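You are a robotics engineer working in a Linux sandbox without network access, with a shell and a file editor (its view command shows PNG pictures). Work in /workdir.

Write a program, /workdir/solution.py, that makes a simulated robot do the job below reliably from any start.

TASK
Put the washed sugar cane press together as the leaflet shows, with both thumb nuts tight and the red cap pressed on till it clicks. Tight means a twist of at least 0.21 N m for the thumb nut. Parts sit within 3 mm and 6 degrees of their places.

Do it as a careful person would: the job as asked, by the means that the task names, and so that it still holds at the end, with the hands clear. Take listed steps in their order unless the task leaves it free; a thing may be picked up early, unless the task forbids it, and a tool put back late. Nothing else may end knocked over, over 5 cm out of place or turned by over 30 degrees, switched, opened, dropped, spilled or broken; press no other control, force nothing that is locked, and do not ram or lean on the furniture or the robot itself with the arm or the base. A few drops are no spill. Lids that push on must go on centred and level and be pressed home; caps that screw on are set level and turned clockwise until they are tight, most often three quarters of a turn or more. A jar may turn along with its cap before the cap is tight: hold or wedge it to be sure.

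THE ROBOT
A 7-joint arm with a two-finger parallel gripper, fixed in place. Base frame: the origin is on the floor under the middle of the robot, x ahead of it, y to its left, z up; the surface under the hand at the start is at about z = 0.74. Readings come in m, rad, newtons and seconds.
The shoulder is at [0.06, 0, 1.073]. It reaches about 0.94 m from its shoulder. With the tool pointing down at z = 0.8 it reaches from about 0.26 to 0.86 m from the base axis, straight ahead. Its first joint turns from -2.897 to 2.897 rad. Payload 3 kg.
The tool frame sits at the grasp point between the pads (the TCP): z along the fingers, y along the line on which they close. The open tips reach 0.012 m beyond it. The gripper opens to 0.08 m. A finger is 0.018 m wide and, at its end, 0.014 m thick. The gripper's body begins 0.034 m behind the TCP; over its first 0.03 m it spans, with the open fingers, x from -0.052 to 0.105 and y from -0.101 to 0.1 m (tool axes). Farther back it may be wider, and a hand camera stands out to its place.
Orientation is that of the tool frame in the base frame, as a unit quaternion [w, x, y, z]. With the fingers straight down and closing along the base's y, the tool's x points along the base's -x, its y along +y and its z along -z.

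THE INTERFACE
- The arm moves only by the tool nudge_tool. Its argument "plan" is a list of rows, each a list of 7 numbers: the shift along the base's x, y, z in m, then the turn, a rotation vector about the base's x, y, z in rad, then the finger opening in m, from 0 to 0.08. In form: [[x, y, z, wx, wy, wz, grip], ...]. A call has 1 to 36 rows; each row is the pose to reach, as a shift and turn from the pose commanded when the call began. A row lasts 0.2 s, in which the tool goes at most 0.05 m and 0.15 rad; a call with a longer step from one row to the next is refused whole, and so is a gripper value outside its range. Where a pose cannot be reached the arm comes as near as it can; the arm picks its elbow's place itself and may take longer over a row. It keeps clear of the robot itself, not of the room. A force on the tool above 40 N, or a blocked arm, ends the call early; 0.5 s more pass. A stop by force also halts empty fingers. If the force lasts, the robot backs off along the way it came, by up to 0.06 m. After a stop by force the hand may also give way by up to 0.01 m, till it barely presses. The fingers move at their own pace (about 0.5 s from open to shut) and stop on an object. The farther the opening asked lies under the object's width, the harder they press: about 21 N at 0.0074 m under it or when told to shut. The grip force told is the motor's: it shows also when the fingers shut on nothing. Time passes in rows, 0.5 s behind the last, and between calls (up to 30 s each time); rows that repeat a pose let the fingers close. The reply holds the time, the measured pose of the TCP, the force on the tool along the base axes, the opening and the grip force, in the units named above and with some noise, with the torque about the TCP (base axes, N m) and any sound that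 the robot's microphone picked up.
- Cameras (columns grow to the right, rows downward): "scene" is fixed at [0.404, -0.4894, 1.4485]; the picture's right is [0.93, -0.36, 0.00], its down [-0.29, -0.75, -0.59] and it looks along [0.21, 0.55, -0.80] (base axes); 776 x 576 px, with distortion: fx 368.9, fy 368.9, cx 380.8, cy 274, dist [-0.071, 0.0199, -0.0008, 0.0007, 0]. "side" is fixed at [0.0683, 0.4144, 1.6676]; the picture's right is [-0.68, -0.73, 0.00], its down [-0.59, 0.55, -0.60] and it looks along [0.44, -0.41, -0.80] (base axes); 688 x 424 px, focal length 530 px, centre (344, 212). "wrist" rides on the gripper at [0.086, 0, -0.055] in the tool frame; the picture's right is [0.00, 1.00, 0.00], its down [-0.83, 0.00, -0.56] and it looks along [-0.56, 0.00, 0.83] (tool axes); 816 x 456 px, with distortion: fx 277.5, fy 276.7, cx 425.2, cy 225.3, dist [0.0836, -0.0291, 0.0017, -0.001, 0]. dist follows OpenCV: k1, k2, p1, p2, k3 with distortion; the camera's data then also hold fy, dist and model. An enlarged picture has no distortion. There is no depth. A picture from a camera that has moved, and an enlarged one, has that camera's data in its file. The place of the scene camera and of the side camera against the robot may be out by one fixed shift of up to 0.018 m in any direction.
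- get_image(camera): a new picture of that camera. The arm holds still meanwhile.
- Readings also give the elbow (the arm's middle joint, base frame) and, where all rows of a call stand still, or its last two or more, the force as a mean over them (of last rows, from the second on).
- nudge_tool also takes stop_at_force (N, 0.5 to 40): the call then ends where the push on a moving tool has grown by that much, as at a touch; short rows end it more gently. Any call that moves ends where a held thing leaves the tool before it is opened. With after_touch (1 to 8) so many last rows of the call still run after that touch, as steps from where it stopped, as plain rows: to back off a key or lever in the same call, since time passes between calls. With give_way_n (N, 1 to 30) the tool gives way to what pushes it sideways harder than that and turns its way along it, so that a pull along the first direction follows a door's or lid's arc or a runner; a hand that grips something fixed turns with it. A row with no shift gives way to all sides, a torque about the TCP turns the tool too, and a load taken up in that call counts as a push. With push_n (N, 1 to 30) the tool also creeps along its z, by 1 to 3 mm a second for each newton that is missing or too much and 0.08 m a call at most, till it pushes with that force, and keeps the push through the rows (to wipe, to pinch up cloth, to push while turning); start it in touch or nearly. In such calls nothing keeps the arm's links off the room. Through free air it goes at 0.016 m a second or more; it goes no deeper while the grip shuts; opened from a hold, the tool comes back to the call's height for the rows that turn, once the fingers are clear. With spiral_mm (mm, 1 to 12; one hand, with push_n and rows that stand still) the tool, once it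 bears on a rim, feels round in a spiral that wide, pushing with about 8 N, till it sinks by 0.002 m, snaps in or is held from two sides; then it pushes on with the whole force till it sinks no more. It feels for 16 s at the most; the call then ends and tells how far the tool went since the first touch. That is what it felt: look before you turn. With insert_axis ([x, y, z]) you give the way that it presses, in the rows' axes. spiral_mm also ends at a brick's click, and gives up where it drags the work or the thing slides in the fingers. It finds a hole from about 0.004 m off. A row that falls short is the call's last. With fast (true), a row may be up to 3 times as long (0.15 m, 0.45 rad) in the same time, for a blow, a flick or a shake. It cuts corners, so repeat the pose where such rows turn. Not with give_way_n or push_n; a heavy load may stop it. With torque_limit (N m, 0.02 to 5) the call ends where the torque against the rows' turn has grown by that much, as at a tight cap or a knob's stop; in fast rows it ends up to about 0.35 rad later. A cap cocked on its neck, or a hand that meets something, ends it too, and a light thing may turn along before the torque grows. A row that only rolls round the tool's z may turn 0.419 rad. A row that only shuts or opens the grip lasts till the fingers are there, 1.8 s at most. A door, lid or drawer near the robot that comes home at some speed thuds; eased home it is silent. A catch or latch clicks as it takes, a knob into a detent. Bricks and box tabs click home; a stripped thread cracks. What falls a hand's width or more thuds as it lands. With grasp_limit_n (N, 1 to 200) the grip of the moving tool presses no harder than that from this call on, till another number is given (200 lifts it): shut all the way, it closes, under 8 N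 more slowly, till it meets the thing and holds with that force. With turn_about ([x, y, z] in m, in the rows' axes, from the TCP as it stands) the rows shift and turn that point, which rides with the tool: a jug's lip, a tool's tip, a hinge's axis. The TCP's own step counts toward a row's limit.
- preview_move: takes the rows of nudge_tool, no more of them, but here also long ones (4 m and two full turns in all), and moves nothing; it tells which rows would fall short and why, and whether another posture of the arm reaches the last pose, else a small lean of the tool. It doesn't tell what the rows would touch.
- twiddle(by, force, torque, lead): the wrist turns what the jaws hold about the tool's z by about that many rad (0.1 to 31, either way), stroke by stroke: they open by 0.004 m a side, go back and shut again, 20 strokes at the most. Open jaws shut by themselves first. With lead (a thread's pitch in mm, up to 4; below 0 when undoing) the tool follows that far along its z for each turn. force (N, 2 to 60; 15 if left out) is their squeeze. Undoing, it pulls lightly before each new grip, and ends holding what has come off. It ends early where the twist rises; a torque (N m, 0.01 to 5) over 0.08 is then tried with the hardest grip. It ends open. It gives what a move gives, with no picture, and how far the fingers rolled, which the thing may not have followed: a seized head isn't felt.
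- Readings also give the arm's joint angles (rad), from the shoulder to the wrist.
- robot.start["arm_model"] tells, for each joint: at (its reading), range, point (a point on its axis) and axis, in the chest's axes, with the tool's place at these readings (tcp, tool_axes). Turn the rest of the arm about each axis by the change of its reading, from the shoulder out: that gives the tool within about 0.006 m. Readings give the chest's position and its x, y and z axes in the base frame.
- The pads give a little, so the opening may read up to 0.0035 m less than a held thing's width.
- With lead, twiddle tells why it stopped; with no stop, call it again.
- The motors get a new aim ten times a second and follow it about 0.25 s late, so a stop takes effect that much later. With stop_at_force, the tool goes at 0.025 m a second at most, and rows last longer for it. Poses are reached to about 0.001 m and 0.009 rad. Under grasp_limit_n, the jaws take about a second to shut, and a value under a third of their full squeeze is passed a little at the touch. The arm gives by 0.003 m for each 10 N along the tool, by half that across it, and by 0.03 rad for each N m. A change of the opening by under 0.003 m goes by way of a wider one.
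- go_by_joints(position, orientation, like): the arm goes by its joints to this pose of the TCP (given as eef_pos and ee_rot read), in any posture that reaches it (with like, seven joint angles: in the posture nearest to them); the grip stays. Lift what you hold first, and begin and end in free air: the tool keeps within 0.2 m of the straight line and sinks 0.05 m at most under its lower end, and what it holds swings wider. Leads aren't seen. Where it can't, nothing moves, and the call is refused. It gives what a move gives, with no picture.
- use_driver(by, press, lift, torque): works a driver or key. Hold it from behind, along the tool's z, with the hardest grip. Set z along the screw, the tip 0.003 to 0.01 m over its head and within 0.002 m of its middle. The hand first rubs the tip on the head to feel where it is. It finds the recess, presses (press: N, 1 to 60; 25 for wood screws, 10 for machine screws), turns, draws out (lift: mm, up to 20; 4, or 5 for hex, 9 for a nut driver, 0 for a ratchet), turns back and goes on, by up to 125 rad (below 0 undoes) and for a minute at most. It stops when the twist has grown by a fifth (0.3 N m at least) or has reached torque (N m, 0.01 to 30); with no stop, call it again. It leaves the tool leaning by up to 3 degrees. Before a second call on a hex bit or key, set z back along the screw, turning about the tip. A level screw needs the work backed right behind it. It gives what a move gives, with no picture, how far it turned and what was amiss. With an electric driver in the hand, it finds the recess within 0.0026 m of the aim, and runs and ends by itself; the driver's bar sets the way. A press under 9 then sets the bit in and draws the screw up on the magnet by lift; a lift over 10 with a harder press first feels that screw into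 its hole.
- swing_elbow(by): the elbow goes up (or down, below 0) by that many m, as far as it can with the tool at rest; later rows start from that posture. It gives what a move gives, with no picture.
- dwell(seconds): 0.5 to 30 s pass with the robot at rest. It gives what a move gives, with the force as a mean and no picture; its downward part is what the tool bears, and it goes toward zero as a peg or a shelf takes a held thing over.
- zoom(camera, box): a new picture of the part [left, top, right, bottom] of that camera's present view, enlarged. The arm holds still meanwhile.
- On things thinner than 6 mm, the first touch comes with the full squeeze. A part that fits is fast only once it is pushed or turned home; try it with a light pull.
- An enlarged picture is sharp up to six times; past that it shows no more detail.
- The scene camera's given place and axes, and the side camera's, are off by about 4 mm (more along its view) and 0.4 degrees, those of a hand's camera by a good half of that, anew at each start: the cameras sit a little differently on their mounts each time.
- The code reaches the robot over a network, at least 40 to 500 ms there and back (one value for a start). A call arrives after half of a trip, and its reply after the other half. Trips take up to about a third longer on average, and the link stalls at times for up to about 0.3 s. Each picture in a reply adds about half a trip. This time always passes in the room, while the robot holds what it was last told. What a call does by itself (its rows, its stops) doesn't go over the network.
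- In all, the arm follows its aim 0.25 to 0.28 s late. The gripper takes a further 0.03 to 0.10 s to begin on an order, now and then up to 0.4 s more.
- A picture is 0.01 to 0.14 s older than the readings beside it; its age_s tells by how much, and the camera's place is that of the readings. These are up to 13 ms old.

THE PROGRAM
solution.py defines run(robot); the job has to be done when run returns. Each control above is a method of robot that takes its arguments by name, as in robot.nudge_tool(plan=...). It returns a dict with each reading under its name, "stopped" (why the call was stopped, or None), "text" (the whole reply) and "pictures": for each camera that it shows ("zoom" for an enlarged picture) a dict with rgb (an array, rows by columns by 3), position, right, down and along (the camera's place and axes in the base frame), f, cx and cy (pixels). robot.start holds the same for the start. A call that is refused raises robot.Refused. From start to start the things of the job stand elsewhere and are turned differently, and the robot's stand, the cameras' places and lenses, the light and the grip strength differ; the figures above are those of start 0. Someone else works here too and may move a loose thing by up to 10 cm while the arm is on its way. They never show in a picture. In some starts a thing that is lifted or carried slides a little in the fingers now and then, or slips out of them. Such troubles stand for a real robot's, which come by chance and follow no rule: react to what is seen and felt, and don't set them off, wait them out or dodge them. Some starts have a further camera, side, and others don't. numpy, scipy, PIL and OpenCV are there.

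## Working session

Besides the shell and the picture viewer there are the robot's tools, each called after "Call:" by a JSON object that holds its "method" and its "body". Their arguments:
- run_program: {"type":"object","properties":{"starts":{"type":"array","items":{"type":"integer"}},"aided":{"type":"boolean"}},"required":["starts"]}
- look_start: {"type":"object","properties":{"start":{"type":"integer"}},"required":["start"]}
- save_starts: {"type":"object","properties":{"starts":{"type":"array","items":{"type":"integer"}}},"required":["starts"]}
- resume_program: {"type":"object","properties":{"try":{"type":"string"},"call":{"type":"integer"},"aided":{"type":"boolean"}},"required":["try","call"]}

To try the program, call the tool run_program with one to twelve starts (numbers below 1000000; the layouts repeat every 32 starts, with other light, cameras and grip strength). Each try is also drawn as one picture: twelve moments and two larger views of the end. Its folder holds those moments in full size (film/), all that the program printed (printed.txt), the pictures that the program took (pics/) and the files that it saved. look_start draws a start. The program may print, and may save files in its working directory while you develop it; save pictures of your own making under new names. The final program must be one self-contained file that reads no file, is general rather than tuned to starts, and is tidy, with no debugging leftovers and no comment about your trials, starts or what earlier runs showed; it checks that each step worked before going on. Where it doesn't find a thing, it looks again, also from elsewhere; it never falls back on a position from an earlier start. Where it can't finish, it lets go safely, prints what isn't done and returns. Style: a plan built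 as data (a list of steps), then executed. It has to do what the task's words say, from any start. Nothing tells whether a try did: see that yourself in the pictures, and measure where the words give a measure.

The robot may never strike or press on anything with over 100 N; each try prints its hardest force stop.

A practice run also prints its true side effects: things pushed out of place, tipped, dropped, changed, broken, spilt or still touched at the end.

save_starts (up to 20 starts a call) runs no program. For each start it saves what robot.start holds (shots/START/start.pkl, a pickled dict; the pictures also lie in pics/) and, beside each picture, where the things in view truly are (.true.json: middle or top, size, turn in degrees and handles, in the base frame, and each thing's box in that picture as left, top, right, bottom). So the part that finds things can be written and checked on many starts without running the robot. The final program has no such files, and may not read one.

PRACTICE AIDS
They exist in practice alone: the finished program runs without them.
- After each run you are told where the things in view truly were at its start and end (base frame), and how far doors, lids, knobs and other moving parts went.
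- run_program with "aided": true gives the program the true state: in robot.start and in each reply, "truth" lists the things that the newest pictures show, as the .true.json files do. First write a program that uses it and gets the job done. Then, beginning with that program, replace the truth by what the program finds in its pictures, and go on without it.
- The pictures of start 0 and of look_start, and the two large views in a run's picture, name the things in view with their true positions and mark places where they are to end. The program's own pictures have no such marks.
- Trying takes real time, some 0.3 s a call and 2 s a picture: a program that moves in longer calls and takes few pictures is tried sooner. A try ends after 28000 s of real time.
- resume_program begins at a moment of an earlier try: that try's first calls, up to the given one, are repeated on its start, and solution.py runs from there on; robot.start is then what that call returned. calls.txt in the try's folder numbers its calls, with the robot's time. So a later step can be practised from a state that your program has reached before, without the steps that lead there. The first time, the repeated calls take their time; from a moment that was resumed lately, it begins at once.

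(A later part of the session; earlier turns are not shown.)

```bash
cd /workdir && sed -n 325,420p runs/017_start43/log.txt | cut -c1-230; ls runs/017_start43 | grep -v fit
```

```text
STEP 7 plate (0, 0) after call 246 real 725
 grip plate (395.8 544.9 16.0 roll 171.9 lean 0.0,0.0) [-11.08, -126.64, 16.0] 0 7.71 (555.0 412.5 0.0 yaw -124.7 tilt 0.0)
   #247 t593 sw by=0.2 (397.2 372.0 184.4 roll 87.4 lean -0.5,-0.0) w20.7 F-1,-0,-0.5 T-0.04,-0.04,-0.01 q1.5,-0.7,-1.6 out of reach, approached as far as the arm can: row 1
   #248 t598 nu 19 (396.0 543.9 147.2 roll 171.5 lean 0.2,-0.1) w0.1 F0,-0,-0.2 T0.04,-0.01,0.00 q1.3,-0.3,-3.1 
  fit28 inspect 1.00 d [0.38, 0.89, 0.0] rot [0.0, 0.0, 0.1] (493.9 464.6 0.0 yaw -124.6 tilt 0.0)
   rivals plate 1.00
 grip plate (396.0 545.6 16.0 roll 172.0 lean 0.0,0.0) [-11.08, -126.64, 16.0] 0 13.76 (586.4 388.0 0.0 yaw -124.6 tilt 0.0)
   #250 t608 nu 5 (394.4 543.2 27.8 roll 171.9 lean -0.2,-0.3) w0.1 F0,0,0.2 T0.02,-0.01,-0.03 q1.3,-0.2,-3.2 
   #251 t609 nu 2 (396.6 545.8 27.4 roll 172.0 lean -0.2,-0.3) w0.1 F-0,0,0.3 T-0.01,-0.01,0.00 q1.3,-0.2,-3.2 
   #252 t610 nu 3 stop_=6 (396.0 546.7 16.9 roll 171.7 lean -0.2,-0.3) w0.1 F0,-0,-0.6 T0.03,-0.01,-0.01 q1.3,-0.3,-3.2 
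   #253 t616 nu 25 stop_=15 (488.4 470.9 17.6 roll 182.5 lean -0.1,-0.3) w0.1 F-0,-0,-0.9 T0.03,-0.02,-0.01 q1.1,-0.3,-3.4 
   #254 t617 nu 1 (485.0 474.0 17.1 roll 182.0 lean -0.1,-0.3) w0.1 F-1,0,0.6 T-0.01,-0.01,0.01 q1.1,-0.2,-3.4 
   #255 t619 nu 5 (487.8 472.4 209.3 roll 182.3 lean -0.2,-0.2) w0.1 F0,0,0.2 T-0.01,-0.02,0.00 q1.2,-0.4,-3.3 
 grip plate (557.0 409.6 17.0 roll -74.1 lean -0.0,-0.0) [0.0, -30.0, 17.0] 76 12.36 False
   #256 t625 nu 25 (528.4 435.2 174.0 roll 26.7 lean 0.1,0.2) w76.1 F0,0,-0.1 T0.00,0.01,0.05 q1.5,-0.8,-0.8 
   #257 t630 nu 18 (556.4 409.5 147.1 roll -74.3 lean 0.0,-0.3) w76.1 F1,0,0.0 T0.01,0.01,0.02 q1.6,-1.0,0.8 
   skew [-0.34, -0.6, -0.2]
  fit29 inspect 0.94 d [-7.02, -3.58, 0.0] rot [0.0, 0.0, -5.2] (574.7 389.0 0.0 yaw -129.8 tilt 0.0)
   rivals plate 0.94
 grip plate (563.1 398.6 17.0 roll -78.2 lean -0.0,-0.0) [0.0, -15.0, 17.0] 76 5.28 False
   #259 t632 sw by=0.2 (555.9 409.3 146.6 roll -74.3 lean 0.0,-0.3) w76.1 F1,-0,0.1 T0.01,0.02,0.00 q1.1,-0.5,1.1 out of reach, approached as far as the arm can: row 1
   #260 t635 nu 6 (561.1 399.3 146.7 roll -78.5 lean 0.0,-0.3) w76.1 F-0,0,-0.3 T0.02,-0.02,0.02 q1.1,-0.5,1.1 
   #261 t636 nu 5 (561.1 397.5 27.6 roll -78.4 lean 0.0,-0.3) w76.1 F-0,0,0.3 T0.04,0.00,-0.03 q1.0,-0.4,1.1 
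   #262 t638 nu 2 (563.6 399.6 27.8 roll -78.4 lean 0.0,-0.3) w76.1 F-1,-0,0.2 T0.02,0.02,0.02 q1.0,-0.4,1.1 
   #263 t639 nu 2 (563.5 398.7 27.8 roll -78.4 lean 0.0,-0.3) w76.1 F0,-1,-0.3 T0.05,-0.02,0.01 q1.0,-0.4,1.1 
   #264 t640 nu 3 stop_=6 (562.7 398.8 17.2 roll -78.4 lean 0.1,-0.1) w76.1 F1,0,-0.8 T0.03,0.01,0.01 q1.0,-0.4,1.1 
   #265 t642 nu 3 (562.6 398.8 17.6 roll -78.4 lean 0.1,-0.1) w57.8 F-1,-0,-1.0 T0.16,0.09,0.04 q1.0,-0.4,1.1 
 askew 0.0
   #266 t645 nu 27 (545.4 394.4 190.6 roll -58.0 lean 0.3,-0.5) w0.1 F0,1,0.7 T0.01,0.00,0.04 q1.1,-0.4,0.9 stopped in row 9: the held thing left the tool
TROUBLE the plate slipped out of the fingers
   skew [0.05, -0.29, -0.44]
   #269 t647 nu 1 (546.1 394.5 219.3 roll -57.8 lean 0.2,-0.4) w0.1 F-0,-0,-0.8 T-0.01,-0.01,0.00 q1.1,-0.4,0.9 
   #270 t650 nu 12 (353.8 370.9 302.9 roll -64.1 lean 1.8,1.0) w80.4 F0,0,-0.7 T-0.02,0.00,-0.03 q1.2,-0.3,1.1 
   skew [0.04, -0.19, -0.44]
   #272 t655 nu 18 (383.9 326.5 300.6 roll 32.2 lean -1.2,1.5) w80.4 F-1,0,-0.4 T0.00,0.03,0.00 q1.4,-0.6,-0.4 
   skew [0.12, -0.3, -0.3]
   #274 t657 sw by=0.2 (383.9 326.5 300.5 roll 32.2 lean -1.2,1.5) w80.4 F-0,1,0.4 T-0.01,-0.01,0.01 q1.4,-0.6,-0.4 out of reach, approached as far as the arm can: row 1
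   #275 t661 nu 18 (429.0 357.5 300.8 roll 123.4 lean -1.6,-1.5) w80.4 F0,-1,0.8 T-0.02,-0.01,-0.04 q1.5,-0.7,-2.1 
   skew [0.54, -0.33, 0.09]
  hunt3 plate 0.82 (573.6 389.2 -0.7 yaw -130.2 tilt 0.1) plate 0.82 (573.6 389.2 -0.7 yaw -130.2 tilt 0.1)
   #277 t693 sw by=0.2 (429.0 357.5 300.8 roll 123.4 lean -1.6,-1.5) w80.4 F0,0,-0.7 T0.00,0.01,-0.02 q1.5,-0.7,-2.1 out of reach, approached as far as the arm can: row 1
   #278 t698 nu 25 (592.8 14.3 318.6 roll 43.7 lean -11.5,11.7) w80.4 F0,-1,-0.4 T-0.01,-0.01,0.01 q1.1,-1.0,-0.7 
   skew [0.29, -0.32, -0.23]
   #280 t700 sw by=0.2 (592.8 14.3 318.5 roll 43.7 lean -11.5,11.7) w80.4 F0,-0,0.6 T-0.01,0.00,0.02 q1.1,-1.0,-0.7 out of reach, approached as far as the arm can: row 1
   #281 t704 nu 14 (406.2 198.6 315.6 roll 15.2 lean -4.6,15.4) w80.4 F1,-0,0.0 T0.04,0.00,-0.02 q1.3,-0.7,-0.0 
   #283 t706 sw by=0.2 (406.4 198.3 315.4 roll 15.1 lean -4.5,15.5) w80.4 F0,-0,0.2 T0.02,0.02,-0.05 q1.0,-0.4,-0.1 out of reach, approached as far as the arm can: row 1
   #284 t709 nu 14 (224.7 380.1 316.6 roll -21.7 lean 5.8,15.1) w80.4 F-0,-0,-0.5 T0.00,0.01,0.04 q1.2,-0.0,0.3 
   #286 t714 nu 14 (41.3 563.1 318.4 roll -46.6 lean 11.6,11.3) w80.4 F-1,0,-0.1 T0.05,0.04,-0.01 q1.3,0.2,0.7 
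   skew [0.02, -0.48, 0.44]
   #288 t717 nu 11 (156.2 681.3 314.7 roll -36.8 lean 4.8,6.5) w80.4 F-0,0,0.0 T0.03,0.03,0.00 q1.4,0.1,0.6 
   skew [0.37, -0.34, -0.05]
   #290 t721 nu 14 (372.7 529.7 315.8 roll -14.4 lean 3.7,15.6) w80.4 F1,-1,-0.1 T-0.01,0.01,0.00 q1.0,-0.0,0.2 
   #292 t725 nu 14 (557.2 348.3 316.2 roll 10.0 lean -3.1,15.8) w80.4 F-1,-0,0.6 T-0.03,0.01,-0.02 q0.8,-0.2,-0.2 
   skew [-0.07, -0.34, 0.02]
   #294 t729 nu 14 (740.6 161.9 317.8 roll 31.4 lean -8.3,13.7) w80.4 F0,0,-0.2 T0.00,-0.02,-0.01 q0.4,-0.3,-0.6 
   skew [0.1, -0.41, -0.28]
  found plate 573,389; carton 961,298; leaflet 496,573 L; holder 208,629; crank 125,476; gear 733,61; gear 506,32; gear 553,175; cap 635,102; nut 243,233; nut 450,124
 grip plate (573.6 389.2 16.3 roll -77.4 lean -0.1,0.1) [0.0, 0.0, 17.0] 76 5.03 False
   #296 t746 nu 20 (573.4 388.8 145.4 roll -77.4 lean -0.0,0.3) w76.1 F-1,0,0.5 T-0.05,0.03,-0.02 q1.0,-0.4,1.2 
   #297 t748 nu 5 (574.6 388.5 27.6 roll -77.3 lean -0.0,0.3) w76.1 F1,-0,0.3 T0.02,0.04,-0.01 q0.9,-0.3,1.1 
   #298 t749 nu 2 (573.2 389.5 28.1 roll -77.4 lean -0.0,0.3) w76.1 F-1,-1,-0.9 T-0.04,-0.03,0.00 q0.9,-0.3,1.1 
   #299 t750 nu 3 stop_=6 (572.4 389.4 16.9 roll -77.5 lean -0.0,0.3) w76.1 F0,-0,0.4 T-0.02,0.01,-0.02 q0.9,-0.3,1.1 
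   #300 t752 nu 3 (572.3 389.5 17.0 roll -77.5 lean -0.0,0.3) w58.3 F-1,0,0.7 T0.32,0.17,0.13 q0.9,-0.3,1.1 
 askew 0.0
   #301 t758 nu 20 (494.4 386.2 200.9 roll 1.8 lean -0.2,-0.2) w0.2 F1,0,0.9 T-0.01,-0.04,-0.03 q0.9,-0.2,-0.1 
DROP plate 14 27 [63.96, -57.55, 183.21]
TROUBLE the plate slipped out of the fingers
   skew [0.15, -0.38, 0.11]
   #304 t760 nu 1 (493.9 385.8 231.2 roll 1.7 lean -0.4,0.0) w0.2 F-1,-0,-0.5 T0.03,-0.01,0.01 q0.9,-0.2,-0.1 
   #305 t765 nu 19 (421.3 339.3 302.6 roll 94.5 lean -2.2,-0.4) w80.0 F-0,-1,0.7 T0.00,0.02,-0.01 q0.9,-0.1,-1.6 
   skew [0.06, -0.31, -0.08]
   #307 t770 nu 18 (365.8 335.9 302.6 roll 0.0 lean -0.1,2.6) w80.0 F-0,1,0.1 T-0.03,-0.01,0.00 q0.8,-0.0,0.0 
   skew [0.21, -0.29, -0.11]
   #309 t774 nu 16 (357.5 379.0 300.8 roll -74.2 lean 2.2,0.9) w80.0 F-0,-0,-0.3 T0.00,0.03,0.01 q0.8,0.1,1.2 
   skew [0.21, -0.47, 0.02]
  hunt4 plate 0.13 (551.4 393.7 43.8 yaw -55.7 tilt 29.6) plate 0.11 (552.8 393.8 35.0 yaw -52.7 tilt 21.2)
   #311 t810 nu 21 (557.4 47.5 318.2 roll 64.6 lean -14.6,7.1) w80.0 F0,0,0.1 T0.02,0.00,0.04 q0.5,-0.3,-0.9 
   skew [0.12, -0.38, 0.04]
   #313 t814 nu 14 (374.8 233.1 316.8 roll 33.2 lean -8.9,13.5) w80.0 F0,0,0.2 T0.01,0.01,-0.01 q0.8,-0.1,-0.4 
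   skew [0.21, -0.51, -0.2]
   #315 t818 nu 14 (192.0 416.7 317.5 roll -2.5 lean 0.6,16.2) w80.0 F0,1,-0.4 T-0.01,0.02,-0.02 q1.0,0.3,0.0 
   skew [0.13, -0.58, -0.04]
   #317 t822 nu 14 (7.0 595.7 315.7 roll -25.3 lean 6.8,14.8) w80.0 F0,0,0.2 T0.04,0.02,0.01 q1.3,0.4,0.5 
   skew [-0.07, -0.74, -0.02]
   #319 t826 nu 11 (138.4 705.2 312.7 roll -13.5 lean 1.9,8.3) w80.0 F-1,0,-0.5 T0.03,-0.01,0.02 q1.3,0.3,0.3 
   skew [0.38, -0.31, -0.38]
   #321 t830 nu 13 (337.5 562.7 318.1 roll 6.1 lean -1.9,16.1) w80.0 F-0,0,-0.3 T-0.01,-0.02,-0.02 q0.9,0.2,-0.0 
   skew [0.33, -0.21, -0.34]
   #323 t834 nu 14 (518.5 378.6 314.9 roll 30.6 lean -8.5,14.0) w80.0 F1,-0,-0.5 T0.00,-0.01,-0.04 q0.6,0.1,-0.4 
   skew [-0.24, -0.44, -0.19]
   #325 t838 nu 14 (704.2 195.3 317.2 roll 52.9 lean -12.8,9.7) w80.0 F-1,-1,-0.3 T-0.02,0.01,0.00 q0.4,-0.0,-0.8 
   skew [0.02, -0.61, -0.09]
  found carton 961,298; leaflet 494,576 L; holder 208,629; crank 125,476; gear 733,61; gear 506,32; gear 553,175; cap 635,102; nut 243,233; nut 450,124
TROUBLE no plate was found
   skew [0.02, -0.6, -0.09]
   #329 t853 nu 1 (705.1 195.2 347.1 roll 53.0 lean -12.9,9.6) w80.0 F1,0,0.0 T0.00,0.03,0.01 q0.4,-0.0,-0.8 
calls.txt
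film
film.png
hunt1.jpg
hunt1.pkl
hunt2.jpg
hunt2.pkl
hunt3.jpg
hunt3.pkl
hunt4.jpg
hunt4.pkl
hunt5.jpg
hunt5.pkl
hunt6.jpg
hunt6.pkl
hunt7.jpg
hunt7.pkl
hunt8.jpg
hunt8.pkl
log.txt
pics
printed.txt
solution.py
state00.pkl
state01.pkl
state02.pkl
state03.pkl
state04.pkl
state05.pkl
state06.pkl
state07.pkl
survey1.pkl
survey2.pkl
survey3.pkl
survey4.pkl
survey5.pkl
survey6.pkl
survey7.pkl
survey8.pkl
survey9.pkl
trouble1_scene.jpg
trouble1_wrist.jpg
trouble2_scene.jpg
trouble2_wrist.jpg
trouble3_scene.jpg
trouble3_wrist.jpg
trouble4_scene.jpg
trouble4_wrist.jpg
trouble5_scene.jpg
trouble5_wrist.jpg
trouble6_scene.jpg
trouble6_wrist.jpg
trouble7_scene.jpg
trouble7_wrist.jpg
trouble8_scene.jpg
trouble8_wrist.jpg
trouble9_scene.jpg
trouble9_wrist.jpg
```

```bash
cd /workdir && grep -n -B22 -A3 "did not come tight" runs/017_start40/log.txt | cut -c1-260; echo ------; grep -n -B8 -A3 "held up" runs/017_start33/log.txt | cut -c1-260; echo -----; grep -n "40 N\|above 40\|too high\|blocked" runs/017_start32/log.txt | cut -c1-300
```

```text
311-   #229 t447 nu 2 (588.0 -320.2 29.0 roll 91.2 lean -0.2,-0.1) w46.0 F-0,1,-0.4 T0.02,0.00,-0.02 q-0.7,0.2,-1.5 
312-   #230 t448 nu 4 stop_=6 (589.3 -318.7 13.8 roll 91.1 lean -0.2,-0.1) w46.0 F-1,0,0.1 T0.00,0.01,-0.04 q-0.7,0.1,-1.5 
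313-   #231 t450 nu 3 (589.2 -318.7 13.7 roll 91.1 lean -0.2,-0.1) w27.2 F-0,0,0.7 T-0.02,0.00,0.00 q-0.7,0.1,-1.5 
314- askew 0.0
315-   #232 t454 nu 18 (660.8 -30.7 169.2 roll 2.7 lean -0.0,0.1) w27.2 F1,0,0.0 T0.01,0.00,-0.01 q-0.2,0.2,0.0 
316-   skew [-0.52, -0.09, -0.09]
317-  fit29 hold 0.95 d [0.49, -0.03, -0.46] rot [-0.0, 1.7, 0.0] 
318-   kept [-0.0, -0.0, -0.3]
319-   #234 t455 nu 3 (660.0 -31.3 158.8 roll 2.8 lean -0.0,0.1) w27.2 F0,0,-1.2 T-0.02,0.00,-0.01 q-0.2,0.2,0.0 
320-   #235 t456 nu 2 (661.5 -32.5 158.8 roll 2.9 lean -0.0,0.1) w27.2 F-1,0,0.0 T0.00,0.02,-0.01 q-0.2,0.2,0.0 
321-   #236 t457 nu 2 (660.5 -31.8 158.7 roll 2.8 lean -0.0,0.1) w27.2 F-0,0,-1.0 T0.00,0.03,0.00 q-0.2,0.2,0.0 
322-   #237 t458 nu 2 (661.0 -31.6 158.9 roll 2.8 lean -0.0,0.1) w27.2 F-1,-1,0.0 T-0.02,0.02,-0.05 q-0.2,0.2,0.0 
323-   #238 t460 nu 13 stop_=5 (661.4 -31.9 154.3 roll 2.8 lean -0.0,0.2) w27.2 F-0,1,-1.2 T-0.02,0.04,0.02 q-0.2,0.2,0.0 stopped in row 6: force
324- height 140.9 133
325-   #239 t522 tw by=31 force=15 torqu=0.3 lead=1.25 (660.2 -31.8 151.1 roll 222.3 lean 0.5,0.1) w43.0 F0,-0,-0.5 T-0.02,0.02,-0.03 q0.6,-0.7,2.1 fingers rolled: 18.151 | strokes: 7
326-   #240 t581 tw by=31 force=15 torqu=0.3 lead=1.25 (659.4 -31.7 148.9 roll 221.6 lean 0.6,-0.3) w42.1 F0,-0,0.1 T0.01,-0.01,0.03 q0.7,-0.7,2.1 fingers rolled: 15.708 | strokes: 6
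327-   #241 t642 tw by=31 force=15 torqu=0.3 lead=1.25 (659.8 -31.7 148.6 roll -85.0 lean -0.1,-0.1) w41.6 F0,-1,-0.5 T-0.01,0.02,0.02 q0.3,-0.3,1.4 fingers rolled: 11.641 | strokes: 6
328-   #242 t704 tw by=31 force=15 torqu=0.3 lead=1.25 (659.2 -31.8 151.9 roll -31.3 lean 0.3,0.1) w41.7 F0,0,0.6 T-0.04,-0.01,0.01 q0.2,-0.2,0.5 fingers rolled: 12.671 | strokes: 6
329-   #243 t778 tw by=31 force=15 torqu=0.3 lead=1.25 (659.5 -32.3 152.3 roll -87.9 lean -0.0,-0.0) w41.3 F0,-1,0.5 T0.01,0.02,0.04 q0.2,-0.3,1.4 fingers rolled: 13.544 | strokes: 9
330-   #244 t843 tw by=31 force=15 torqu=0.3 lead=1.25 (659.1 -31.6 153.0 roll -31.3 lean -0.6,-0.7) w41.3 F0,0,0.8 T-0.03,-0.01,-0.01 q0.2,-0.2,0.5 fingers rolled: 11.572 | strokes: 7
331-   #245 t844 nu 2 (658.8 -31.4 188.0 roll -31.2 lean -0.7,-0.8) w41.3 F0,1,-0.9 T-0.03,0.02,0.02 q0.2,-0.2,0.5 
332-   #246 t846 nu 8 (659.2 -31.6 188.0 roll -5.4 lean -0.7,-0.7) w41.3 F1,0,-0.7 T-0.01,0.04,0.01 q0.1,-0.2,0.1 
333:TROUBLE the nut did not come tight
334-   skew [-0.36, -0.26, -0.35]
335-   #249 t847 nu 1 (658.8 -31.7 217.2 roll -5.6 lean -0.7,-0.7) w41.3 F0,-0,-0.1 T-0.02,-0.03,-0.02 q0.1,-0.2,0.1 
336-   #250 t851 nu 18 (613.9 -157.7 301.5 roll 93.5 lean -1.9,-0.3) w79.5 F1,1,0.8 T0.00,0.01,0.01 q-0.1,-0.1,-1.6 
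------
233- grip bushing (393.0 201.0 17.1 roll 30.3 lean 4.5,-13.3) [0.0, 0.0, 27.5] 46 4.13 (446.1 206.3 2.5 yaw 179.4 tilt 15.0)
234-   #193 t427 nu 20 (392.4 200.9 145.7 roll 30.4 lean 4.3,-13.1) w45.9 F1,0,1.1 T0.01,0.04,0.00 q0.5,0.1,-0.9 
235-   #194 t429 nu 5 (392.6 200.7 47.9 roll 30.4 lean 4.3,-13.1) w45.9 F0,0,-0.3 T-0.02,0.02,-0.03 q0.6,0.2,-2.1 
236-   #195 t431 nu 8 stop_=6 (392.8 200.5 16.8 roll 30.5 lean 4.3,-13.1) w45.9 F-0,0,-0.4 T-0.01,0.04,0.00 q0.7,0.0,-2.4 
237-   #196 t432 nu 3 (392.6 200.6 16.8 roll 30.5 lean 4.3,-13.1) w27.1 F-0,0,-1.0 T0.00,0.03,-0.01 q0.7,0.0,-2.4 
238-   #197 t438 nu 30 (443.6 208.9 69.6 roll 153.1 lean -5.4,-40.5) w27.1 F0,-0,-0.3 T0.01,-0.01,0.01 q2.5,-1.1,-3.6 out of reach, approached as far as the arm can: row 25 (row 25: joint 2, 7 at its end (1 is at the shoulder); short by 0.005 m and 0.14 rad)
239-   #198 t439 nu 9 (442.6 209.4 71.3 roll 153.0 lean -5.8,-40.9) w27.1 F0,0,-0.3 T0.00,0.02,0.00 q2.5,-1.1,-3.6 out of reach, approached as far as the arm can: row 3 (row 3: joint 2, 7 at its end (1 is at the shoulder); short by 0.003 m and 0.07 rad)
240-   #199 t440 nu 9 (443.2 210.7 72.2 roll 153.6 lean -5.9,-40.6) w27.1 F-0,-0,0.1 T0.05,-0.03,0.01 q2.5,-1.1,-3.6 out of reach, approached as far as the arm can: row 3 (row 3: joint 2, 7 at its end (1 is at the shoulder); short by 0.003 m and 0.07 rad)
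241:TROUBLE the arm was held up on its way (it fell short)
242-   #202 t442 nu 3 (442.9 210.5 180.5 roll 153.6 lean -5.9,-40.6) w27.1 F-1,0,0.0 T0.00,0.01,-0.02 q2.5,-1.4,-3.6 out of reach, approached as far as the arm can: row 3 (row 3: the arm would meet the robot's body; short by 0.03 m and 0.0 rad)
243-   #203 t449 nu 34 (510.0 64.4 93.2 roll 20.4 lean 2.2,31.8) w27.1 F-0,-0,0.0 T-0.01,-0.03,0.00 q1.3,-1.4,-1.1 
244-   #204 t452 nu 9 (523.1 37.7 74.2 roll -4.4 lean 3.7,45.1) w27.1 F1,-0,-1.0 T0.03,-0.04,0.04 q1.1,-1.3,-0.7 
-----
79:   #62 t138 nu 14 stop_=8 (592.6 -19.2 68.2 roll 41.6 lean -0.6,0.3) w27.1 F-0,-1,0.3 T0.02,0.03,0.00 q-0.3,0.3,-0.5 stops so far: 1, the hardest at 40 N | stopped in row 14: the force on the tool passed its limit at 40 N (the readings are from after the stop)
81:   #63 t139 nu 2 (592.6 -19.1 68.2 roll 41.6 lean -0.6,0.3) w36.2 F0,-1,0.3 T0.00,0.00,-0.02 q-0.3,0.3,-0.5 stops so far: 1, the hardest at 40 N
82:   #64 t140 nu 3 (591.8 -19.4 102.6 roll 41.5 lean -0.5,0.3) w36.2 F1,-1,0.2 T0.03,0.00,-0.02 q-0.4,0.3,-0.6 stops so far: 1, the hardest at 40 N
87:   #66 t144 nu 12 (388.8 -36.0 146.5 roll 46.1 lean 0.1,0.2) w46.1 F0,0,-0.6 T0.07,-0.02,-0.02 q-0.4,0.3,-0.9 stops so far: 1, the hardest at 40 N
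91:   #68 t146 nu 5 (389.0 -32.7 40.8 roll 45.6 lean 0.1,0.2) w46.1 F-1,0,-0.7 T0.01,-0.01,0.00 q-0.3,0.1,-0.5 stops so far: 1, the hardest at 40 N
92:   #69 t147 nu 2 (388.9 -33.3 39.3 roll 45.7 lean 0.1,0.2) w46.1 F-1,0,-0.2 T-0.03,-0.01,0.01 q-0.3,0.1,-0.5 stops so far: 1, the hardest at 40 N
93:   #70 t148 nu 3 stop_=6 (389.2 -33.6 26.6 roll 45.7 lean 0.1,0.2) w46.1 F0,-1,-0.6 T-0.01,-0.01,-0.04 q-0.2,0.0,-0.5 stops so far: 1, the hardest at 40 N
94:   #71 t149 nu 3 (389.2 -33.6 26.1 roll 45.7 lean 0.1,0.2) w26.9 F1,1,-1.1 T0.01,0.01,-0.01 q-0.2,0.0,-0.5 stops so far: 1, the hardest at 40 N
96:   #72 t154 nu 14 (626.7 16.7 120.7 roll 68.0 lean 0.1,0.3) w0.1 F-0,-1,-0.7 T0.03,-0.01,-0.01 q-0.4,0.4,-1.0 stops so far: 1, the hardest at 40 N
99:   #75 t155 nu 2 (626.6 16.9 209.2 roll 68.0 lean 0.1,0.3) w0.1 F-0,0,-1.3 T0.00,0.01,0.00 q-0.5,0.5,-1.1 stops so far: 1, the hardest at 40 N
100:   #76 t156 sw by=0.2 (626.9 17.0 209.6 roll 68.0 lean 0.1,0.3) w0.1 F0,-0,0.8 T-0.01,-0.06,0.01 q-0.5,0.5,-1.1 out of reach, approached as far as the arm can: row 1 | stops so far: 1, the hardest at 40 N
101:   #77 t162 nu 24 (553.3 14.5 290.0 roll -63.8 lean 1.5,0.9) w79.7 F-1,0,0.2 T-0.03,0.00,0.04 q-0.4,0.4,1.0 stops so far: 1, the hardest at 40 N
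103:   #79 t166 nu 18 (536.9 -36.8 289.7 roll 32.3 lean -1.0,1.6) w79.7 F-1,-1,0.7 T0.03,-0.01,-0.04 q-0.3,0.3,-0.6 stops so far: 1, the hardest at 40 N
105:   #81 t171 nu 18 (588.1 -53.8 288.2 roll 123.8 lean -1.8,-0.8) w79.7 F-0,0,0.4 T-0.01,-0.02,-0.01 q-0.3,0.2,-2.1 stops so far: 1, the hardest at 40 N
107:   #83 t181 nu 21 (477.0 -361.1 318.8 roll 66.0 lean -14.8,6.5) w79.7 F1,-1,0.6 T0.03,-0.01,-0.03 q-0.5,-0.1,-1.0 stops so far: 1, the hardest at 40 N
109:   #85 t185 nu 14 (476.6 -100.5 320.1 roll 38.6 lean -10.1,12.3) w79.7 F-0,1,0.4 T0.04,0.00,0.03 q-0.3,0.1,-0.6 stops so far: 1, the hardest at 40 N
111:   #87 t188 nu 14 (475.8 160.1 319.4 roll 4.4 lean -1.1,15.7) w79.7 F1,1,0.2 T0.02,-0.02,0.01 q-0.0,0.4,-0.1 stops so far: 1, the hardest at 40 N
112:   #89 t192 nu 14 (473.1 418.7 318.1 roll -20.3 lean 5.3,15.0) w79.7 F0,0,0.3 T0.01,-0.01,0.01 q0.2,0.6,0.4 stops so far: 1, the hardest at 40 N
114:   #91 t193 sw by=0.2 (473.0 418.7 318.2 roll -20.3 lean 5.3,15.0) w79.7 F-0,-1,0.3 T-0.01,-0.01,0.03 q0.2,0.6,0.4 out of reach, approached as far as the arm can: row 1 | stops so far: 1, the hardest at 40 N
115:   #92 t196 nu 11 (645.9 402.2 316.0 roll -9.5 lean 1.5,7.9) w79.7 F-0,-0,-0.2 T0.01,0.03,-0.03 q0.3,0.5,0.3 stops so far: 1, the hardest at 40 N
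117:   #94 t200 nu 13 (686.9 160.8 319.3 roll 10.8 lean -3.2,15.5) w79.7 F0,1,-0.8 T0.01,0.04,-0.03 q-0.1,0.4,-0.1 stops so far: 1, the hardest at 40 N
118:   #96 t203 nu 14 (688.6 -100.2 318.8 roll 34.4 lean -9.0,13.0) w79.7 F-0,-1,-0.5 T0.00,0.04,-0.02 q-0.3,0.3,-0.5 stops so far: 1, the hardest at 40 N
120:   #98 t207 nu 14 (687.2 -360.4 319.3 roll 55.0 lean -13.1,9.4) w79.7 F0,0,0.8 T0.04,-0.02,0.00 q-0.6,0.2,-0.8 stops so far: 1, the hardest at 40 N
123:   #100 t242 nu 18 (487.8 -74.9 148.2 roll 9.9 lean 0.9,-5.0) w35.7 F-1,1,0.1 T0.02,-0.02,0.02 q-0.5,0.3,-0.2 stops so far: 1, the hardest at 40 N
128:   #102 t258 nu 5 (486.9 -76.2 29.3 roll 10.1 lean 0.9,-5.0) w35.7 F-0,0,-0.6 T0.04,0.03,0.00 q-0.3,0.1,0.0 stops so far: 1, the hardest at 40 N
129:   #103 t259 nu 2 (488.6 -73.6 29.5 roll 9.7 lean 0.7,-5.0) w35.7 F0,0,-1.0 T-0.05,0.00,0.01 q-0.3,0.1,0.0 stops so far: 1, the hardest at 40 N
130:   #104 t260 nu 2 (488.5 -73.6 29.5 roll 9.8 lean 0.7,-5.0) w35.7 F-0,-0,0.1 T-0.04,-0.01,-0.01 q-0.3,0.1,0.0 stops so far: 1, the hardest at 40 N
131:   #105 t262 nu 2 (489.9 -74.5 30.4 roll 9.8 lean 0.7,-5.0) w35.7 F-0,0,-1.2 T0.01,-0.01,-0.03 q-0.3,0.1,0.0 stops so far: 1, the hardest at 40 N
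132:   #106 t263 nu 2 (489.1 -74.0 29.5 roll 9.8 lean 0.7,-5.0) w35.7 F1,0,0.1 T-0.03,-0.02,-0.02 q-0.3,0.1,0.0 stops so far: 1, the hardest at 40 N
133:   #107 t264 nu 4 stop_=6 (489.4 -74.1 17.8 roll 9.9 lean 0.8,-5.0) w35.7 F0,-0,0.2 T0.02,0.03,-0.02 q-0.3,0.1,0.0 stops so far: 1, the hardest at 40 N
134:   #108 t266 nu 3 (489.4 -74.1 17.9 roll 9.9 lean 0.9,-5.0) w26.8 F0,1,0.0 T-0.02,-0.01,-0.01 q-0.3,0.1,0.0 stops so far: 1, the hardest at 40 N
135:   #109 t268 nu 8 (459.2 -100.5 66.1 roll 14.3 lean 1.1,-4.9) w26.8 F0,0,-0.8 T-0.01,0.01,-0.03 q-0.5,0.2,-0.1 stops so far: 1, the hardest at 40 N
138:   #111 t269 nu 2 (459.4 -100.8 62.1 roll 14.3 lean 1.1,-4.9) w26.8 F-0,0,0.1 T-0.01,0.05,-0.02 q-0.5,0.2,-0.1 stops so far: 1, the hardest at 40 N
139:   #112 t271 nu 8 stop_=5 (459.3 -99.8 26.1 roll 14.0 lean 1.2,-4.9) w26.8 F1,-0,0.0 T-0.02,0.02,-0.02 q-0.4,0.1,-0.1 stops so far: 1, the hardest at 40 N
140:   #113 t274 nu 15 stop_=3 (459.0 -99.6 18.1 roll 14.1 lean 1.2,-4.9) w26.8 F0,0,-0.3 T0.02,0.02,0.01 q-0.4,0.1,-0.1 stops so far: 1, the hardest at 40 N | stopped in row 11: force
141:   #114 t276 nu 2 (459.1 -99.6 18.0 roll 14.1 lean 1.2,-4.9) w40.9 F0,1,0.2 T0.01,0.02,-0.04 q-0.4,0.1,-0.1 stops so far: 1, the hardest at 40 N
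142:   #115 t277 nu 3 (459.5 -100.6 54.4 roll 14.1 lean 1.1,-4.9) w40.9 F1,0,0.2 T0.03,0.02,-0.02 q-0.5,0.2,-0.1 stops so far: 1, the hardest at 40 N
145:   #118 t285 nu 4 (457.2 -98.9 210.7 roll 14.1 lean 1.1,-4.9) w40.9 F-0,0,0.5 T-0.02,0.02,0.02 q-0.6,0.3,-0.4 stops so far: 1, the hardest at 40 N
146:   #119 t289 nu 19 (570.0 -58.3 287.3 roll 94.3 lean -2.1,-0.4) w80.0 F1,1,-0.5 T-0.01,0.00,0.00 q-0.4,0.3,-1.6 stops so far: 1, the hardest at 40 N
147:   #121 t294 nu 18 (533.3 -18.3 288.6 roll 0.3 lean -0.0,2.1) w80.0 F0,0,0.4 T0.01,0.03,0.02 q-0.4,0.3,-0.1 stops so far: 1, the hardest at 40 N
148:   #123 t298 nu 16 (559.8 17.6 287.7 roll -74.0 lean 1.9,0.6) w80.0 F1,-0,0.4 T0.00,-0.02,-0.01 q-0.4,0.4,1.2 stops so far: 1, the hardest at 40 N
151:   #125 t308 nu 21 (479.9 -458.6 318.4 roll 22.6 lean -6.2,14.6) w80.0 F0,-0,0.2 T0.01,0.01,0.03 q-0.9,0.1,-0.3 stops so far: 1, the hardest at 40 N
152:   #127 t312 nu 14 (476.7 -199.5 315.8 roll 0.5 lean -0.2,16.0) w80.0 F0,-0,0.3 T0.02,-0.03,0.01 q-0.7,0.3,-0.0 stops so far: 1, the hardest at 40 N
154:   #129 t316 nu 14 (475.9 61.3 318.0 roll -33.3 lean 8.5,13.4) w80.0 F-0,0,-0.8 T0.01,0.02,-0.03 q-0.5,0.5,0.4 stops so far: 1, the hardest at 40 N
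155:   #131 t317 sw by=0.2 (475.9 61.3 318.0 roll -33.3 lean 8.5,13.4) w80.0 F0,-0,0.7 T0.02,0.04,-0.01 q-0.5,0.5,0.4 out of reach, approached as far as the arm can: row 1 | stops so far: 1, the hardest at 40 N
156:   #132 t321 nu 14 (476.8 321.3 318.3 roll -62.1 lean 14.1,7.2) w80.0 F0,-0,-0.4 T0.00,-0.02,0.00 q-0.2,0.8,0.9 stops so far: 1, the hardest at 40 N
157:   #134 t322 sw by=0.2 (476.7 321.3 318.3 roll -62.1 lean 14.1,7.2) w80.0 F0,0,0.6 T0.01,0.01,-0.01 q-0.2,0.8,0.9 out of reach, approached as far as the arm can: row 1 | stops so far: 1, the hardest at 40 N
158:   #135 t325 nu 12 (688.0 322.3 319.2 roll -52.2 lean 12.5,9.9) w80.0 F-0,0,0.2 T-0.01,0.02,-0.01 q0.0,0.7,1.0 stops so far: 1, the hardest at 40 N
159:   #137 t326 sw by=0.2 (688.0 322.5 319.1 roll -52.2 lean 12.6,9.9) w80.0 F0,-0,-1.1 T0.00,-0.02,-0.01 q0.1,0.6,1.0 out of reach, approached as far as the arm can: row 1 | stops so far: 1, the hardest at 40 N
160:   #138 t330 nu 14 (687.3 62.8 319.4 roll -30.7 lean 8.1,13.7) w80.0 F1,1,0.3 T0.01,0.00,-0.01 q-0.3,0.5,0.6 stops so far: 1, the hardest at 40 N
161:   #140 t331 sw by=0.2 (687.5 62.4 319.1 roll -30.5 lean 8.1,13.7) w80.0 F1,-0,0.1 T-0.02,0.00,0.01 q-0.0,0.1,0.5 out of reach, approached as far as the arm can: row 1 | stops so far: 1, the hardest at 40 N
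162:   #141 t335 nu 14 (689.0 -198.8 319.0 roll -7.4 lean 2.1,15.8) w80.0 F-0,0,0.5 T0.02,-0.03,-0.03 q-0.3,-0.1,0.1 stops so far: 1, the hardest at 40 N
163:   #143 t338 nu 13 (648.3 -439.5 314.9 roll 11.5 lean -1.6,8.1) w80.0 F-0,0,-0.4 T0.01,-0.04,0.00 q-0.6,-0.1,-0.2 stops so far: 1, the hardest at 40 N
166:   #147 t370 nu 1 (646.5 -438.1 344.5 roll 12.1 lean -1.6,7.6) w80.0 F-0,-0,-0.7 T0.04,0.04,-0.02 q-0.6,-0.1,-0.2 stops so far: 1, the hardest at 40 N
167:   #148 t375 nu 20 (553.6 15.2 288.2 roll -63.9 lean 1.8,1.0) w80.0 F-0,-0,-0.4 T-0.01,-0.03,-0.03 q-0.1,0.1,1.1 stops so far: 1, the hardest at 40 N
169:   #150 t379 nu 18 (537.4 -36.6 288.2 roll 32.2 lean -0.8,1.8) w80.0 F1,0,0.5 T0.01,-0.02,0.03 q-0.0,-0.1,-0.5 stops so far: 1, the hardest at 40 N
170:   #152 t384 nu 18 (589.4 -53.0 287.9 roll 123.6 lean -1.6,-1.0) w80.0 F0,1,-0.4 T0.01,-0.01,-0.01 q0.0,-0.1,-2.1 stops so far: 1, the hardest at 40 N
173:   #154 t394 nu 24 (477.7 -408.6 317.4 roll 44.5 lean -11.1,11.3) w80.0 F-0,-1,-0.7 T-0.03,0.01,0.03 q-0.3,-0.5,-0.7 stops so far: 1, the hardest at 40 N
174:   #156 t398 nu 14 (476.0 -150.0 316.4 roll 19.8 lean -5.4,15.3) w80.0 F-0,0,0.0 T-0.04,-0.02,0.00 q-0.1,-0.2,-0.3 stops so far: 1, the hardest at 40 N
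176:   #158 t402 nu 14 (477.4 109.9 318.2 roll -14.5 lean 3.9,15.4) w80.0 F-1,0,0.1 T-0.02,-0.01,0.00 q0.2,0.1,0.2 stops so far: 1, the hardest at 40 N
177:   #160 t405 nu 14 (477.2 369.7 317.8 roll -41.5 lean 10.4,12.3) w80.0 F0,0,-0.5 T0.00,0.00,0.01 q0.4,0.3,0.6 stops so far: 1, the hardest at 40 N
178:   #162 t408 nu 11 (642.3 369.7 314.4 roll -32.4 lean 4.3,6.6) w80.0 F-1,-0,-0.4 T0.04,-0.01,-0.02 q0.4,0.2,0.6 stops so far: 1, the hardest at 40 N
180:   #164 t412 nu 14 (686.7 111.6 317.4 roll -9.9 lean 2.7,15.9) w80.0 F0,0,0.3 T-0.01,-0.02,0.01 q0.1,0.1,0.2 stops so far: 1, the hardest at 40 N
182:   #166 t416 nu 14 (687.6 -148.3 316.0 roll 13.2 lean -3.8,15.5) w80.0 F-0,-0,-0.4 T-0.01,0.02,-0.01 q-0.2,-0.0,-0.2 stops so far: 1, the hardest at 40 N
184:   #168 t420 nu 14 (642.4 -409.0 314.8 roll 35.0 lean -4.4,6.5) w80.0 F0,0,0.2 T0.00,0.03,0.00 q-0.5,-0.1,-0.6 stops so far: 1, the hardest at 40 N
189:   #172 t451 nu 1 (642.3 -409.2 345.1 roll 35.0 lean -4.4,6.5) w80.0 F0,0,-1.2 T0.02,0.06,0.01 q-0.5,-0.1,-0.6 stops so far: 1, the hardest at 40 N
190:   #173 t456 nu 19 (570.2 -56.3 287.6 roll 94.1 lean -1.8,-0.0) w80.0 F-0,0,-0.5 T0.03,-0.01,0.01 q-0.3,0.1,-1.6 stops so far: 1, the hardest at 40 N
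192:   #175 t460 nu 18 (533.4 -18.0 287.7 roll 0.2 lean -0.0,1.8) w80.0 F0,0,-0.2 T-0.03,0.03,-0.01 q-0.3,0.2,-0.0 stops so far: 1, the hardest at 40 N
194:   #177 t464 nu 16 (560.0 17.3 287.4 roll -74.3 lean 1.7,0.5) w80.0 F0,1,0.2 T-0.01,0.00,0.00 q-0.3,0.3,1.2 stops so far: 1, the hardest at 40 N
196:   #179 t475 nu 22 (478.4 -361.1 318.3 roll 65.8 lean -14.7,6.7) w80.0 F-0,0,0.1 T-0.03,0.00,-0.01 q-0.5,-0.1,-1.0 stops so far: 1, the hardest at 40 N
198:   #181 t479 nu 14 (478.1 -101.5 318.5 roll 38.6 lean -10.1,12.6) w80.0 F1,0,-0.6 T0.02,-0.01,0.03 q-0.4,0.2,-0.6 stops so far: 1, the hardest at 40 N
199:   #183 t482 nu 14 (476.1 158.5 318.9 roll 4.1 lean -1.0,16.0) w80.0 F-0,-0,-0.3 T-0.02,0.01,0.01 q-0.1,0.5,-0.1 stops so far: 1, the hardest at 40 N
200:   #185 t486 nu 14 (475.2 417.8 318.4 roll -19.9 lean 5.4,14.9) w80.0 F0,1,-0.3 T0.00,-0.01,0.01 q0.2,0.7,0.4 stops so far: 1, the hardest at 40 N
202:   #187 t488 sw by=0.2 (475.2 417.7 318.5 roll -19.8 lean 5.4,14.9) w80.0 F-0,-0,0.0 T0.01,0.02,0.01 q0.5,0.3,0.4 out of reach, approached as far as the arm can: row 1 | stops so far: 1, the hardest at 40 N
203:   #188 t490 nu 11 (646.2 400.4 315.6 roll -9.3 lean 1.6,7.9) w80.0 F-1,-1,-0.7 T0.00,-0.03,-0.03 q0.4,0.2,0.2 stops so far: 1, the hardest at 40 N
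205:   #190 t494 nu 13 (683.5 160.0 317.7 roll 10.7 lean -3.1,15.5) w80.0 F0,0,0.1 T-0.02,0.01,0.00 q0.2,0.1,-0.1 stops so far: 1, the hardest at 40 N
206:   #192 t498 nu 14 (686.6 -100.0 318.5 roll 34.3 lean -9.0,13.0) w80.0 F-1,-0,-1.0 T0.02,-0.04,0.01 q-0.1,0.0,-0.5 stops so far: 1, the hardest at 40 N
207:   #194 t501 nu 14 (689.5 -361.3 317.1 roll 54.9 lean -13.2,9.3) w80.0 F1,1,-0.3 T0.00,0.01,0.03 q-0.4,-0.1,-0.9 stops so far: 1, the hardest at 40 N
212:   #198 t533 nu 1 (688.5 -361.4 347.1 roll 55.0 lean -13.1,9.2) w80.0 F-0,0,-0.1 T0.03,0.02,-0.01 q-0.4,-0.1,-0.9 stops so far: 1, the hardest at 40 N
213:   #199 t538 nu 20 (553.1 14.9 289.0 roll -63.8 lean 1.9,1.0) w80.0 F-0,1,-0.4 T-0.03,0.01,0.01 q0.0,0.0,1.1 stops so far: 1, the hardest at 40 N
215:   #201 t542 nu 18 (536.8 -38.0 287.5 roll 32.2 lean -0.9,1.4) w80.0 F-0,-1,0.0 T-0.02,-0.03,-0.04 q0.0,-0.1,-0.5 stops so far: 1, the hardest at 40 N
217:   #203 t547 nu 18 (589.6 -54.1 287.3 roll 123.7 lean -1.5,-1.2) w80.0 F-1,-0,0.2 T-0.02,-0.05,0.02 q0.1,-0.2,-2.1 stops so far: 1, the hardest at 40 N
219:   #205 t558 nu 28 (477.7 -458.8 317.8 roll 22.8 lean -6.4,14.9) w80.0 F-1,0,0.7 T-0.01,0.03,-0.02 q-0.3,-0.6,-0.5 stops so far: 1, the hardest at 40 N
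220:   #207 t560 sw by=0.2 (477.6 -458.7 318.1 roll 22.8 lean -6.4,14.9) w80.0 F0,-0,0.3 T-0.05,-0.01,-0.02 q-0.6,-0.3,-0.4 out of reach, approached as far as the arm can: row 1 | stops so far: 1, the hardest at 40 N
221:   #208 t564 nu 14 (477.9 -198.0 318.5 roll 0.4 lean 0.0,15.9) w80.0 F-0,0,-0.4 T0.00,0.03,-0.02 q-0.3,-0.1,0.0 stops so far: 1, the hardest at 40 N
222:   #210 t567 nu 14 (476.6 61.2 318.3 roll -33.5 lean 8.7,13.3) w80.0 F-0,0,-0.3 T0.01,0.05,0.05 q-0.1,0.1,0.4 stops so far: 1, the hardest at 40 N
224:   #212 t571 nu 14 (476.4 321.9 317.2 roll -62.8 lean 14.1,7.4) w80.0 F1,0,-0.2 T0.01,-0.03,-0.01 q0.2,0.4,0.9 stops so far: 1, the hardest at 40 N
226:   #214 t574 nu 12 (685.1 320.9 317.9 roll -52.1 lean 12.5,9.7) w80.0 F0,1,0.2 T0.00,0.00,0.02 q0.2,0.3,0.9 stops so far: 1, the hardest at 40 N
228:   #216 t578 nu 14 (685.7 60.6 319.1 roll -30.4 lean 8.2,13.7) w80.0 F-1,-0,0.5 T0.04,0.03,0.03 q-0.1,0.2,0.5 stops so far: 1, the hardest at 40 N
229:   #218 t582 nu 14 (689.2 -197.9 316.7 roll -7.4 lean 2.2,15.8) w80.0 F0,-0,0.0 T0.00,-0.02,0.00 q-0.4,0.1,0.1 stops so far: 1, the hardest at 40 N
231:   #220 t585 nu 13 (647.3 -440.9 314.8 roll 12.1 lean -1.6,8.1) w80.0 F-0,-0,0.1 T0.04,-0.01,0.00 q-0.6,0.0,-0.2 stops so far: 1, the hardest at 40 N
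234:   #224 t614 nu 1 (645.0 -441.0 344.4 roll 12.2 lean -1.6,7.9) w80.0 F0,-1,-1.8 T-0.01,0.00,0.00 q-0.6,0.0,-0.2 stops so far: 1, the hardest at 40 N
235:   #225 t619 nu 22 (570.6 -57.5 286.8 roll 94.3 lean -2.0,-0.1) w80.0 F-0,1,0.0 T0.01,-0.02,0.00 q-0.4,0.3,-1.6 stops so far: 1, the hardest at 40 N
236:   #227 t623 nu 18 (534.2 -18.6 288.0 roll 0.1 lean 0.2,2.1) w80.0 F-1,1,-0.2 T0.00,-0.03,-0.02 q-0.5,0.5,-0.1 stops so far: 1, the hardest at 40 N
238:   #229 t628 nu 16 (560.2 16.5 287.5 roll -74.0 lean 1.6,0.6) w80.0 F0,0,-0.1 T-0.01,-0.02,0.00 q-0.6,0.6,1.2 stops so far: 1, the hardest at 40 N
241:   #231 t634 sw by=0.2 (560.2 16.4 287.5 roll -74.0 lean 1.6,0.6) w80.0 F-0,0,0.3 T0.00,-0.05,0.01 q-0.6,0.6,1.2 out of reach, approached as far as the arm can: row 1 | stops so far: 1, the hardest at 40 N
242:   #232 t638 nu 19 (478.4 -410.3 318.6 roll 44.7 lean -11.4,11.2) w80.0 F0,2,-0.5 T0.03,0.02,-0.04 q-0.9,0.2,-0.6 stops so far: 1, the hardest at 40 N
244:   #234 t642 nu 14 (477.8 -149.8 316.4 roll 19.6 lean -5.6,14.9) w80.0 F-1,0,0.7 T0.01,-0.05,0.00 q-0.7,0.4,-0.3 stops so far: 1, the hardest at 40 N
246:   #236 t646 nu 14 (476.4 113.0 318.0 roll -14.9 lean 4.3,15.4) w80.0 F0,-0,0.0 T-0.01,-0.01,-0.01 q-0.5,0.7,0.1 stops so far: 1, the hardest at 40 N
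248:   #238 t647 sw by=0.2 (476.3 112.9 318.1 roll -14.9 lean 4.3,15.4) w80.0 F0,1,0.4 T-0.01,-0.02,0.00 q-0.5,0.7,0.1 out of reach, approached as far as the arm can: row 1 | stops so far: 1, the hardest at 40 N
249:   #239 t650 nu 14 (475.8 368.7 317.5 roll -41.3 lean 10.6,12.1) w80.0 F0,-1,-0.6 T0.03,-0.03,0.02 q-0.2,1.0,0.8 stops so far: 1, the hardest at 40 N
250:   #241 t652 sw by=0.2 (475.7 368.6 317.7 roll -41.3 lean 10.7,12.1) w80.0 F0,-0,-0.9 T-0.01,-0.03,0.01 q0.1,0.6,0.7 out of reach, approached as far as the arm can: row 1 | stops so far: 1, the hardest at 40 N
251:   #242 t655 nu 11 (642.1 369.2 315.0 roll -32.6 lean 4.0,6.7) w80.0 F-1,-0,0.8 T0.00,-0.03,0.00 q0.2,0.5,0.7 stops so far: 1, the hardest at 40 N
253:   #244 t658 nu 14 (686.4 110.8 318.4 roll -9.8 lean 2.8,15.7) w80.0 F-0,-0,-0.9 T0.01,-0.02,0.00 q-0.1,0.4,0.2 stops so far: 1, the hardest at 40 N
255:   #246 t662 nu 14 (685.9 -150.2 318.2 roll 13.4 lean -3.9,15.5) w80.0 F-0,0,-0.7 T0.00,-0.02,-0.01 q-0.4,0.2,-0.1 stops so far: 1, the hardest at 40 N
256:   #248 t666 nu 14 (643.9 -411.0 313.1 roll 35.0 lean -4.8,6.6) w80.0 F-0,1,0.0 T0.01,-0.01,0.04 q-0.7,0.2,-0.5 stops so far: 1, the hardest at 40 N
261:   #252 t695 nu 1 (643.9 -410.9 343.9 roll 35.1 lean -4.7,6.7) w80.0 F0,-0,-1.0 T0.05,0.00,-0.03 q-0.7,0.2,-0.5 stops so far: 1, the hardest at 40 N
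262:   #253 t696 nu 1 (643.7 -410.8 374.8 roll 35.0 lean -4.7,6.7) w80.0 F0,-0,-0.5 T0.04,0.05,0.00 q-0.7,0.2,-0.6 stops so far: 1, the hardest at 40 N
```

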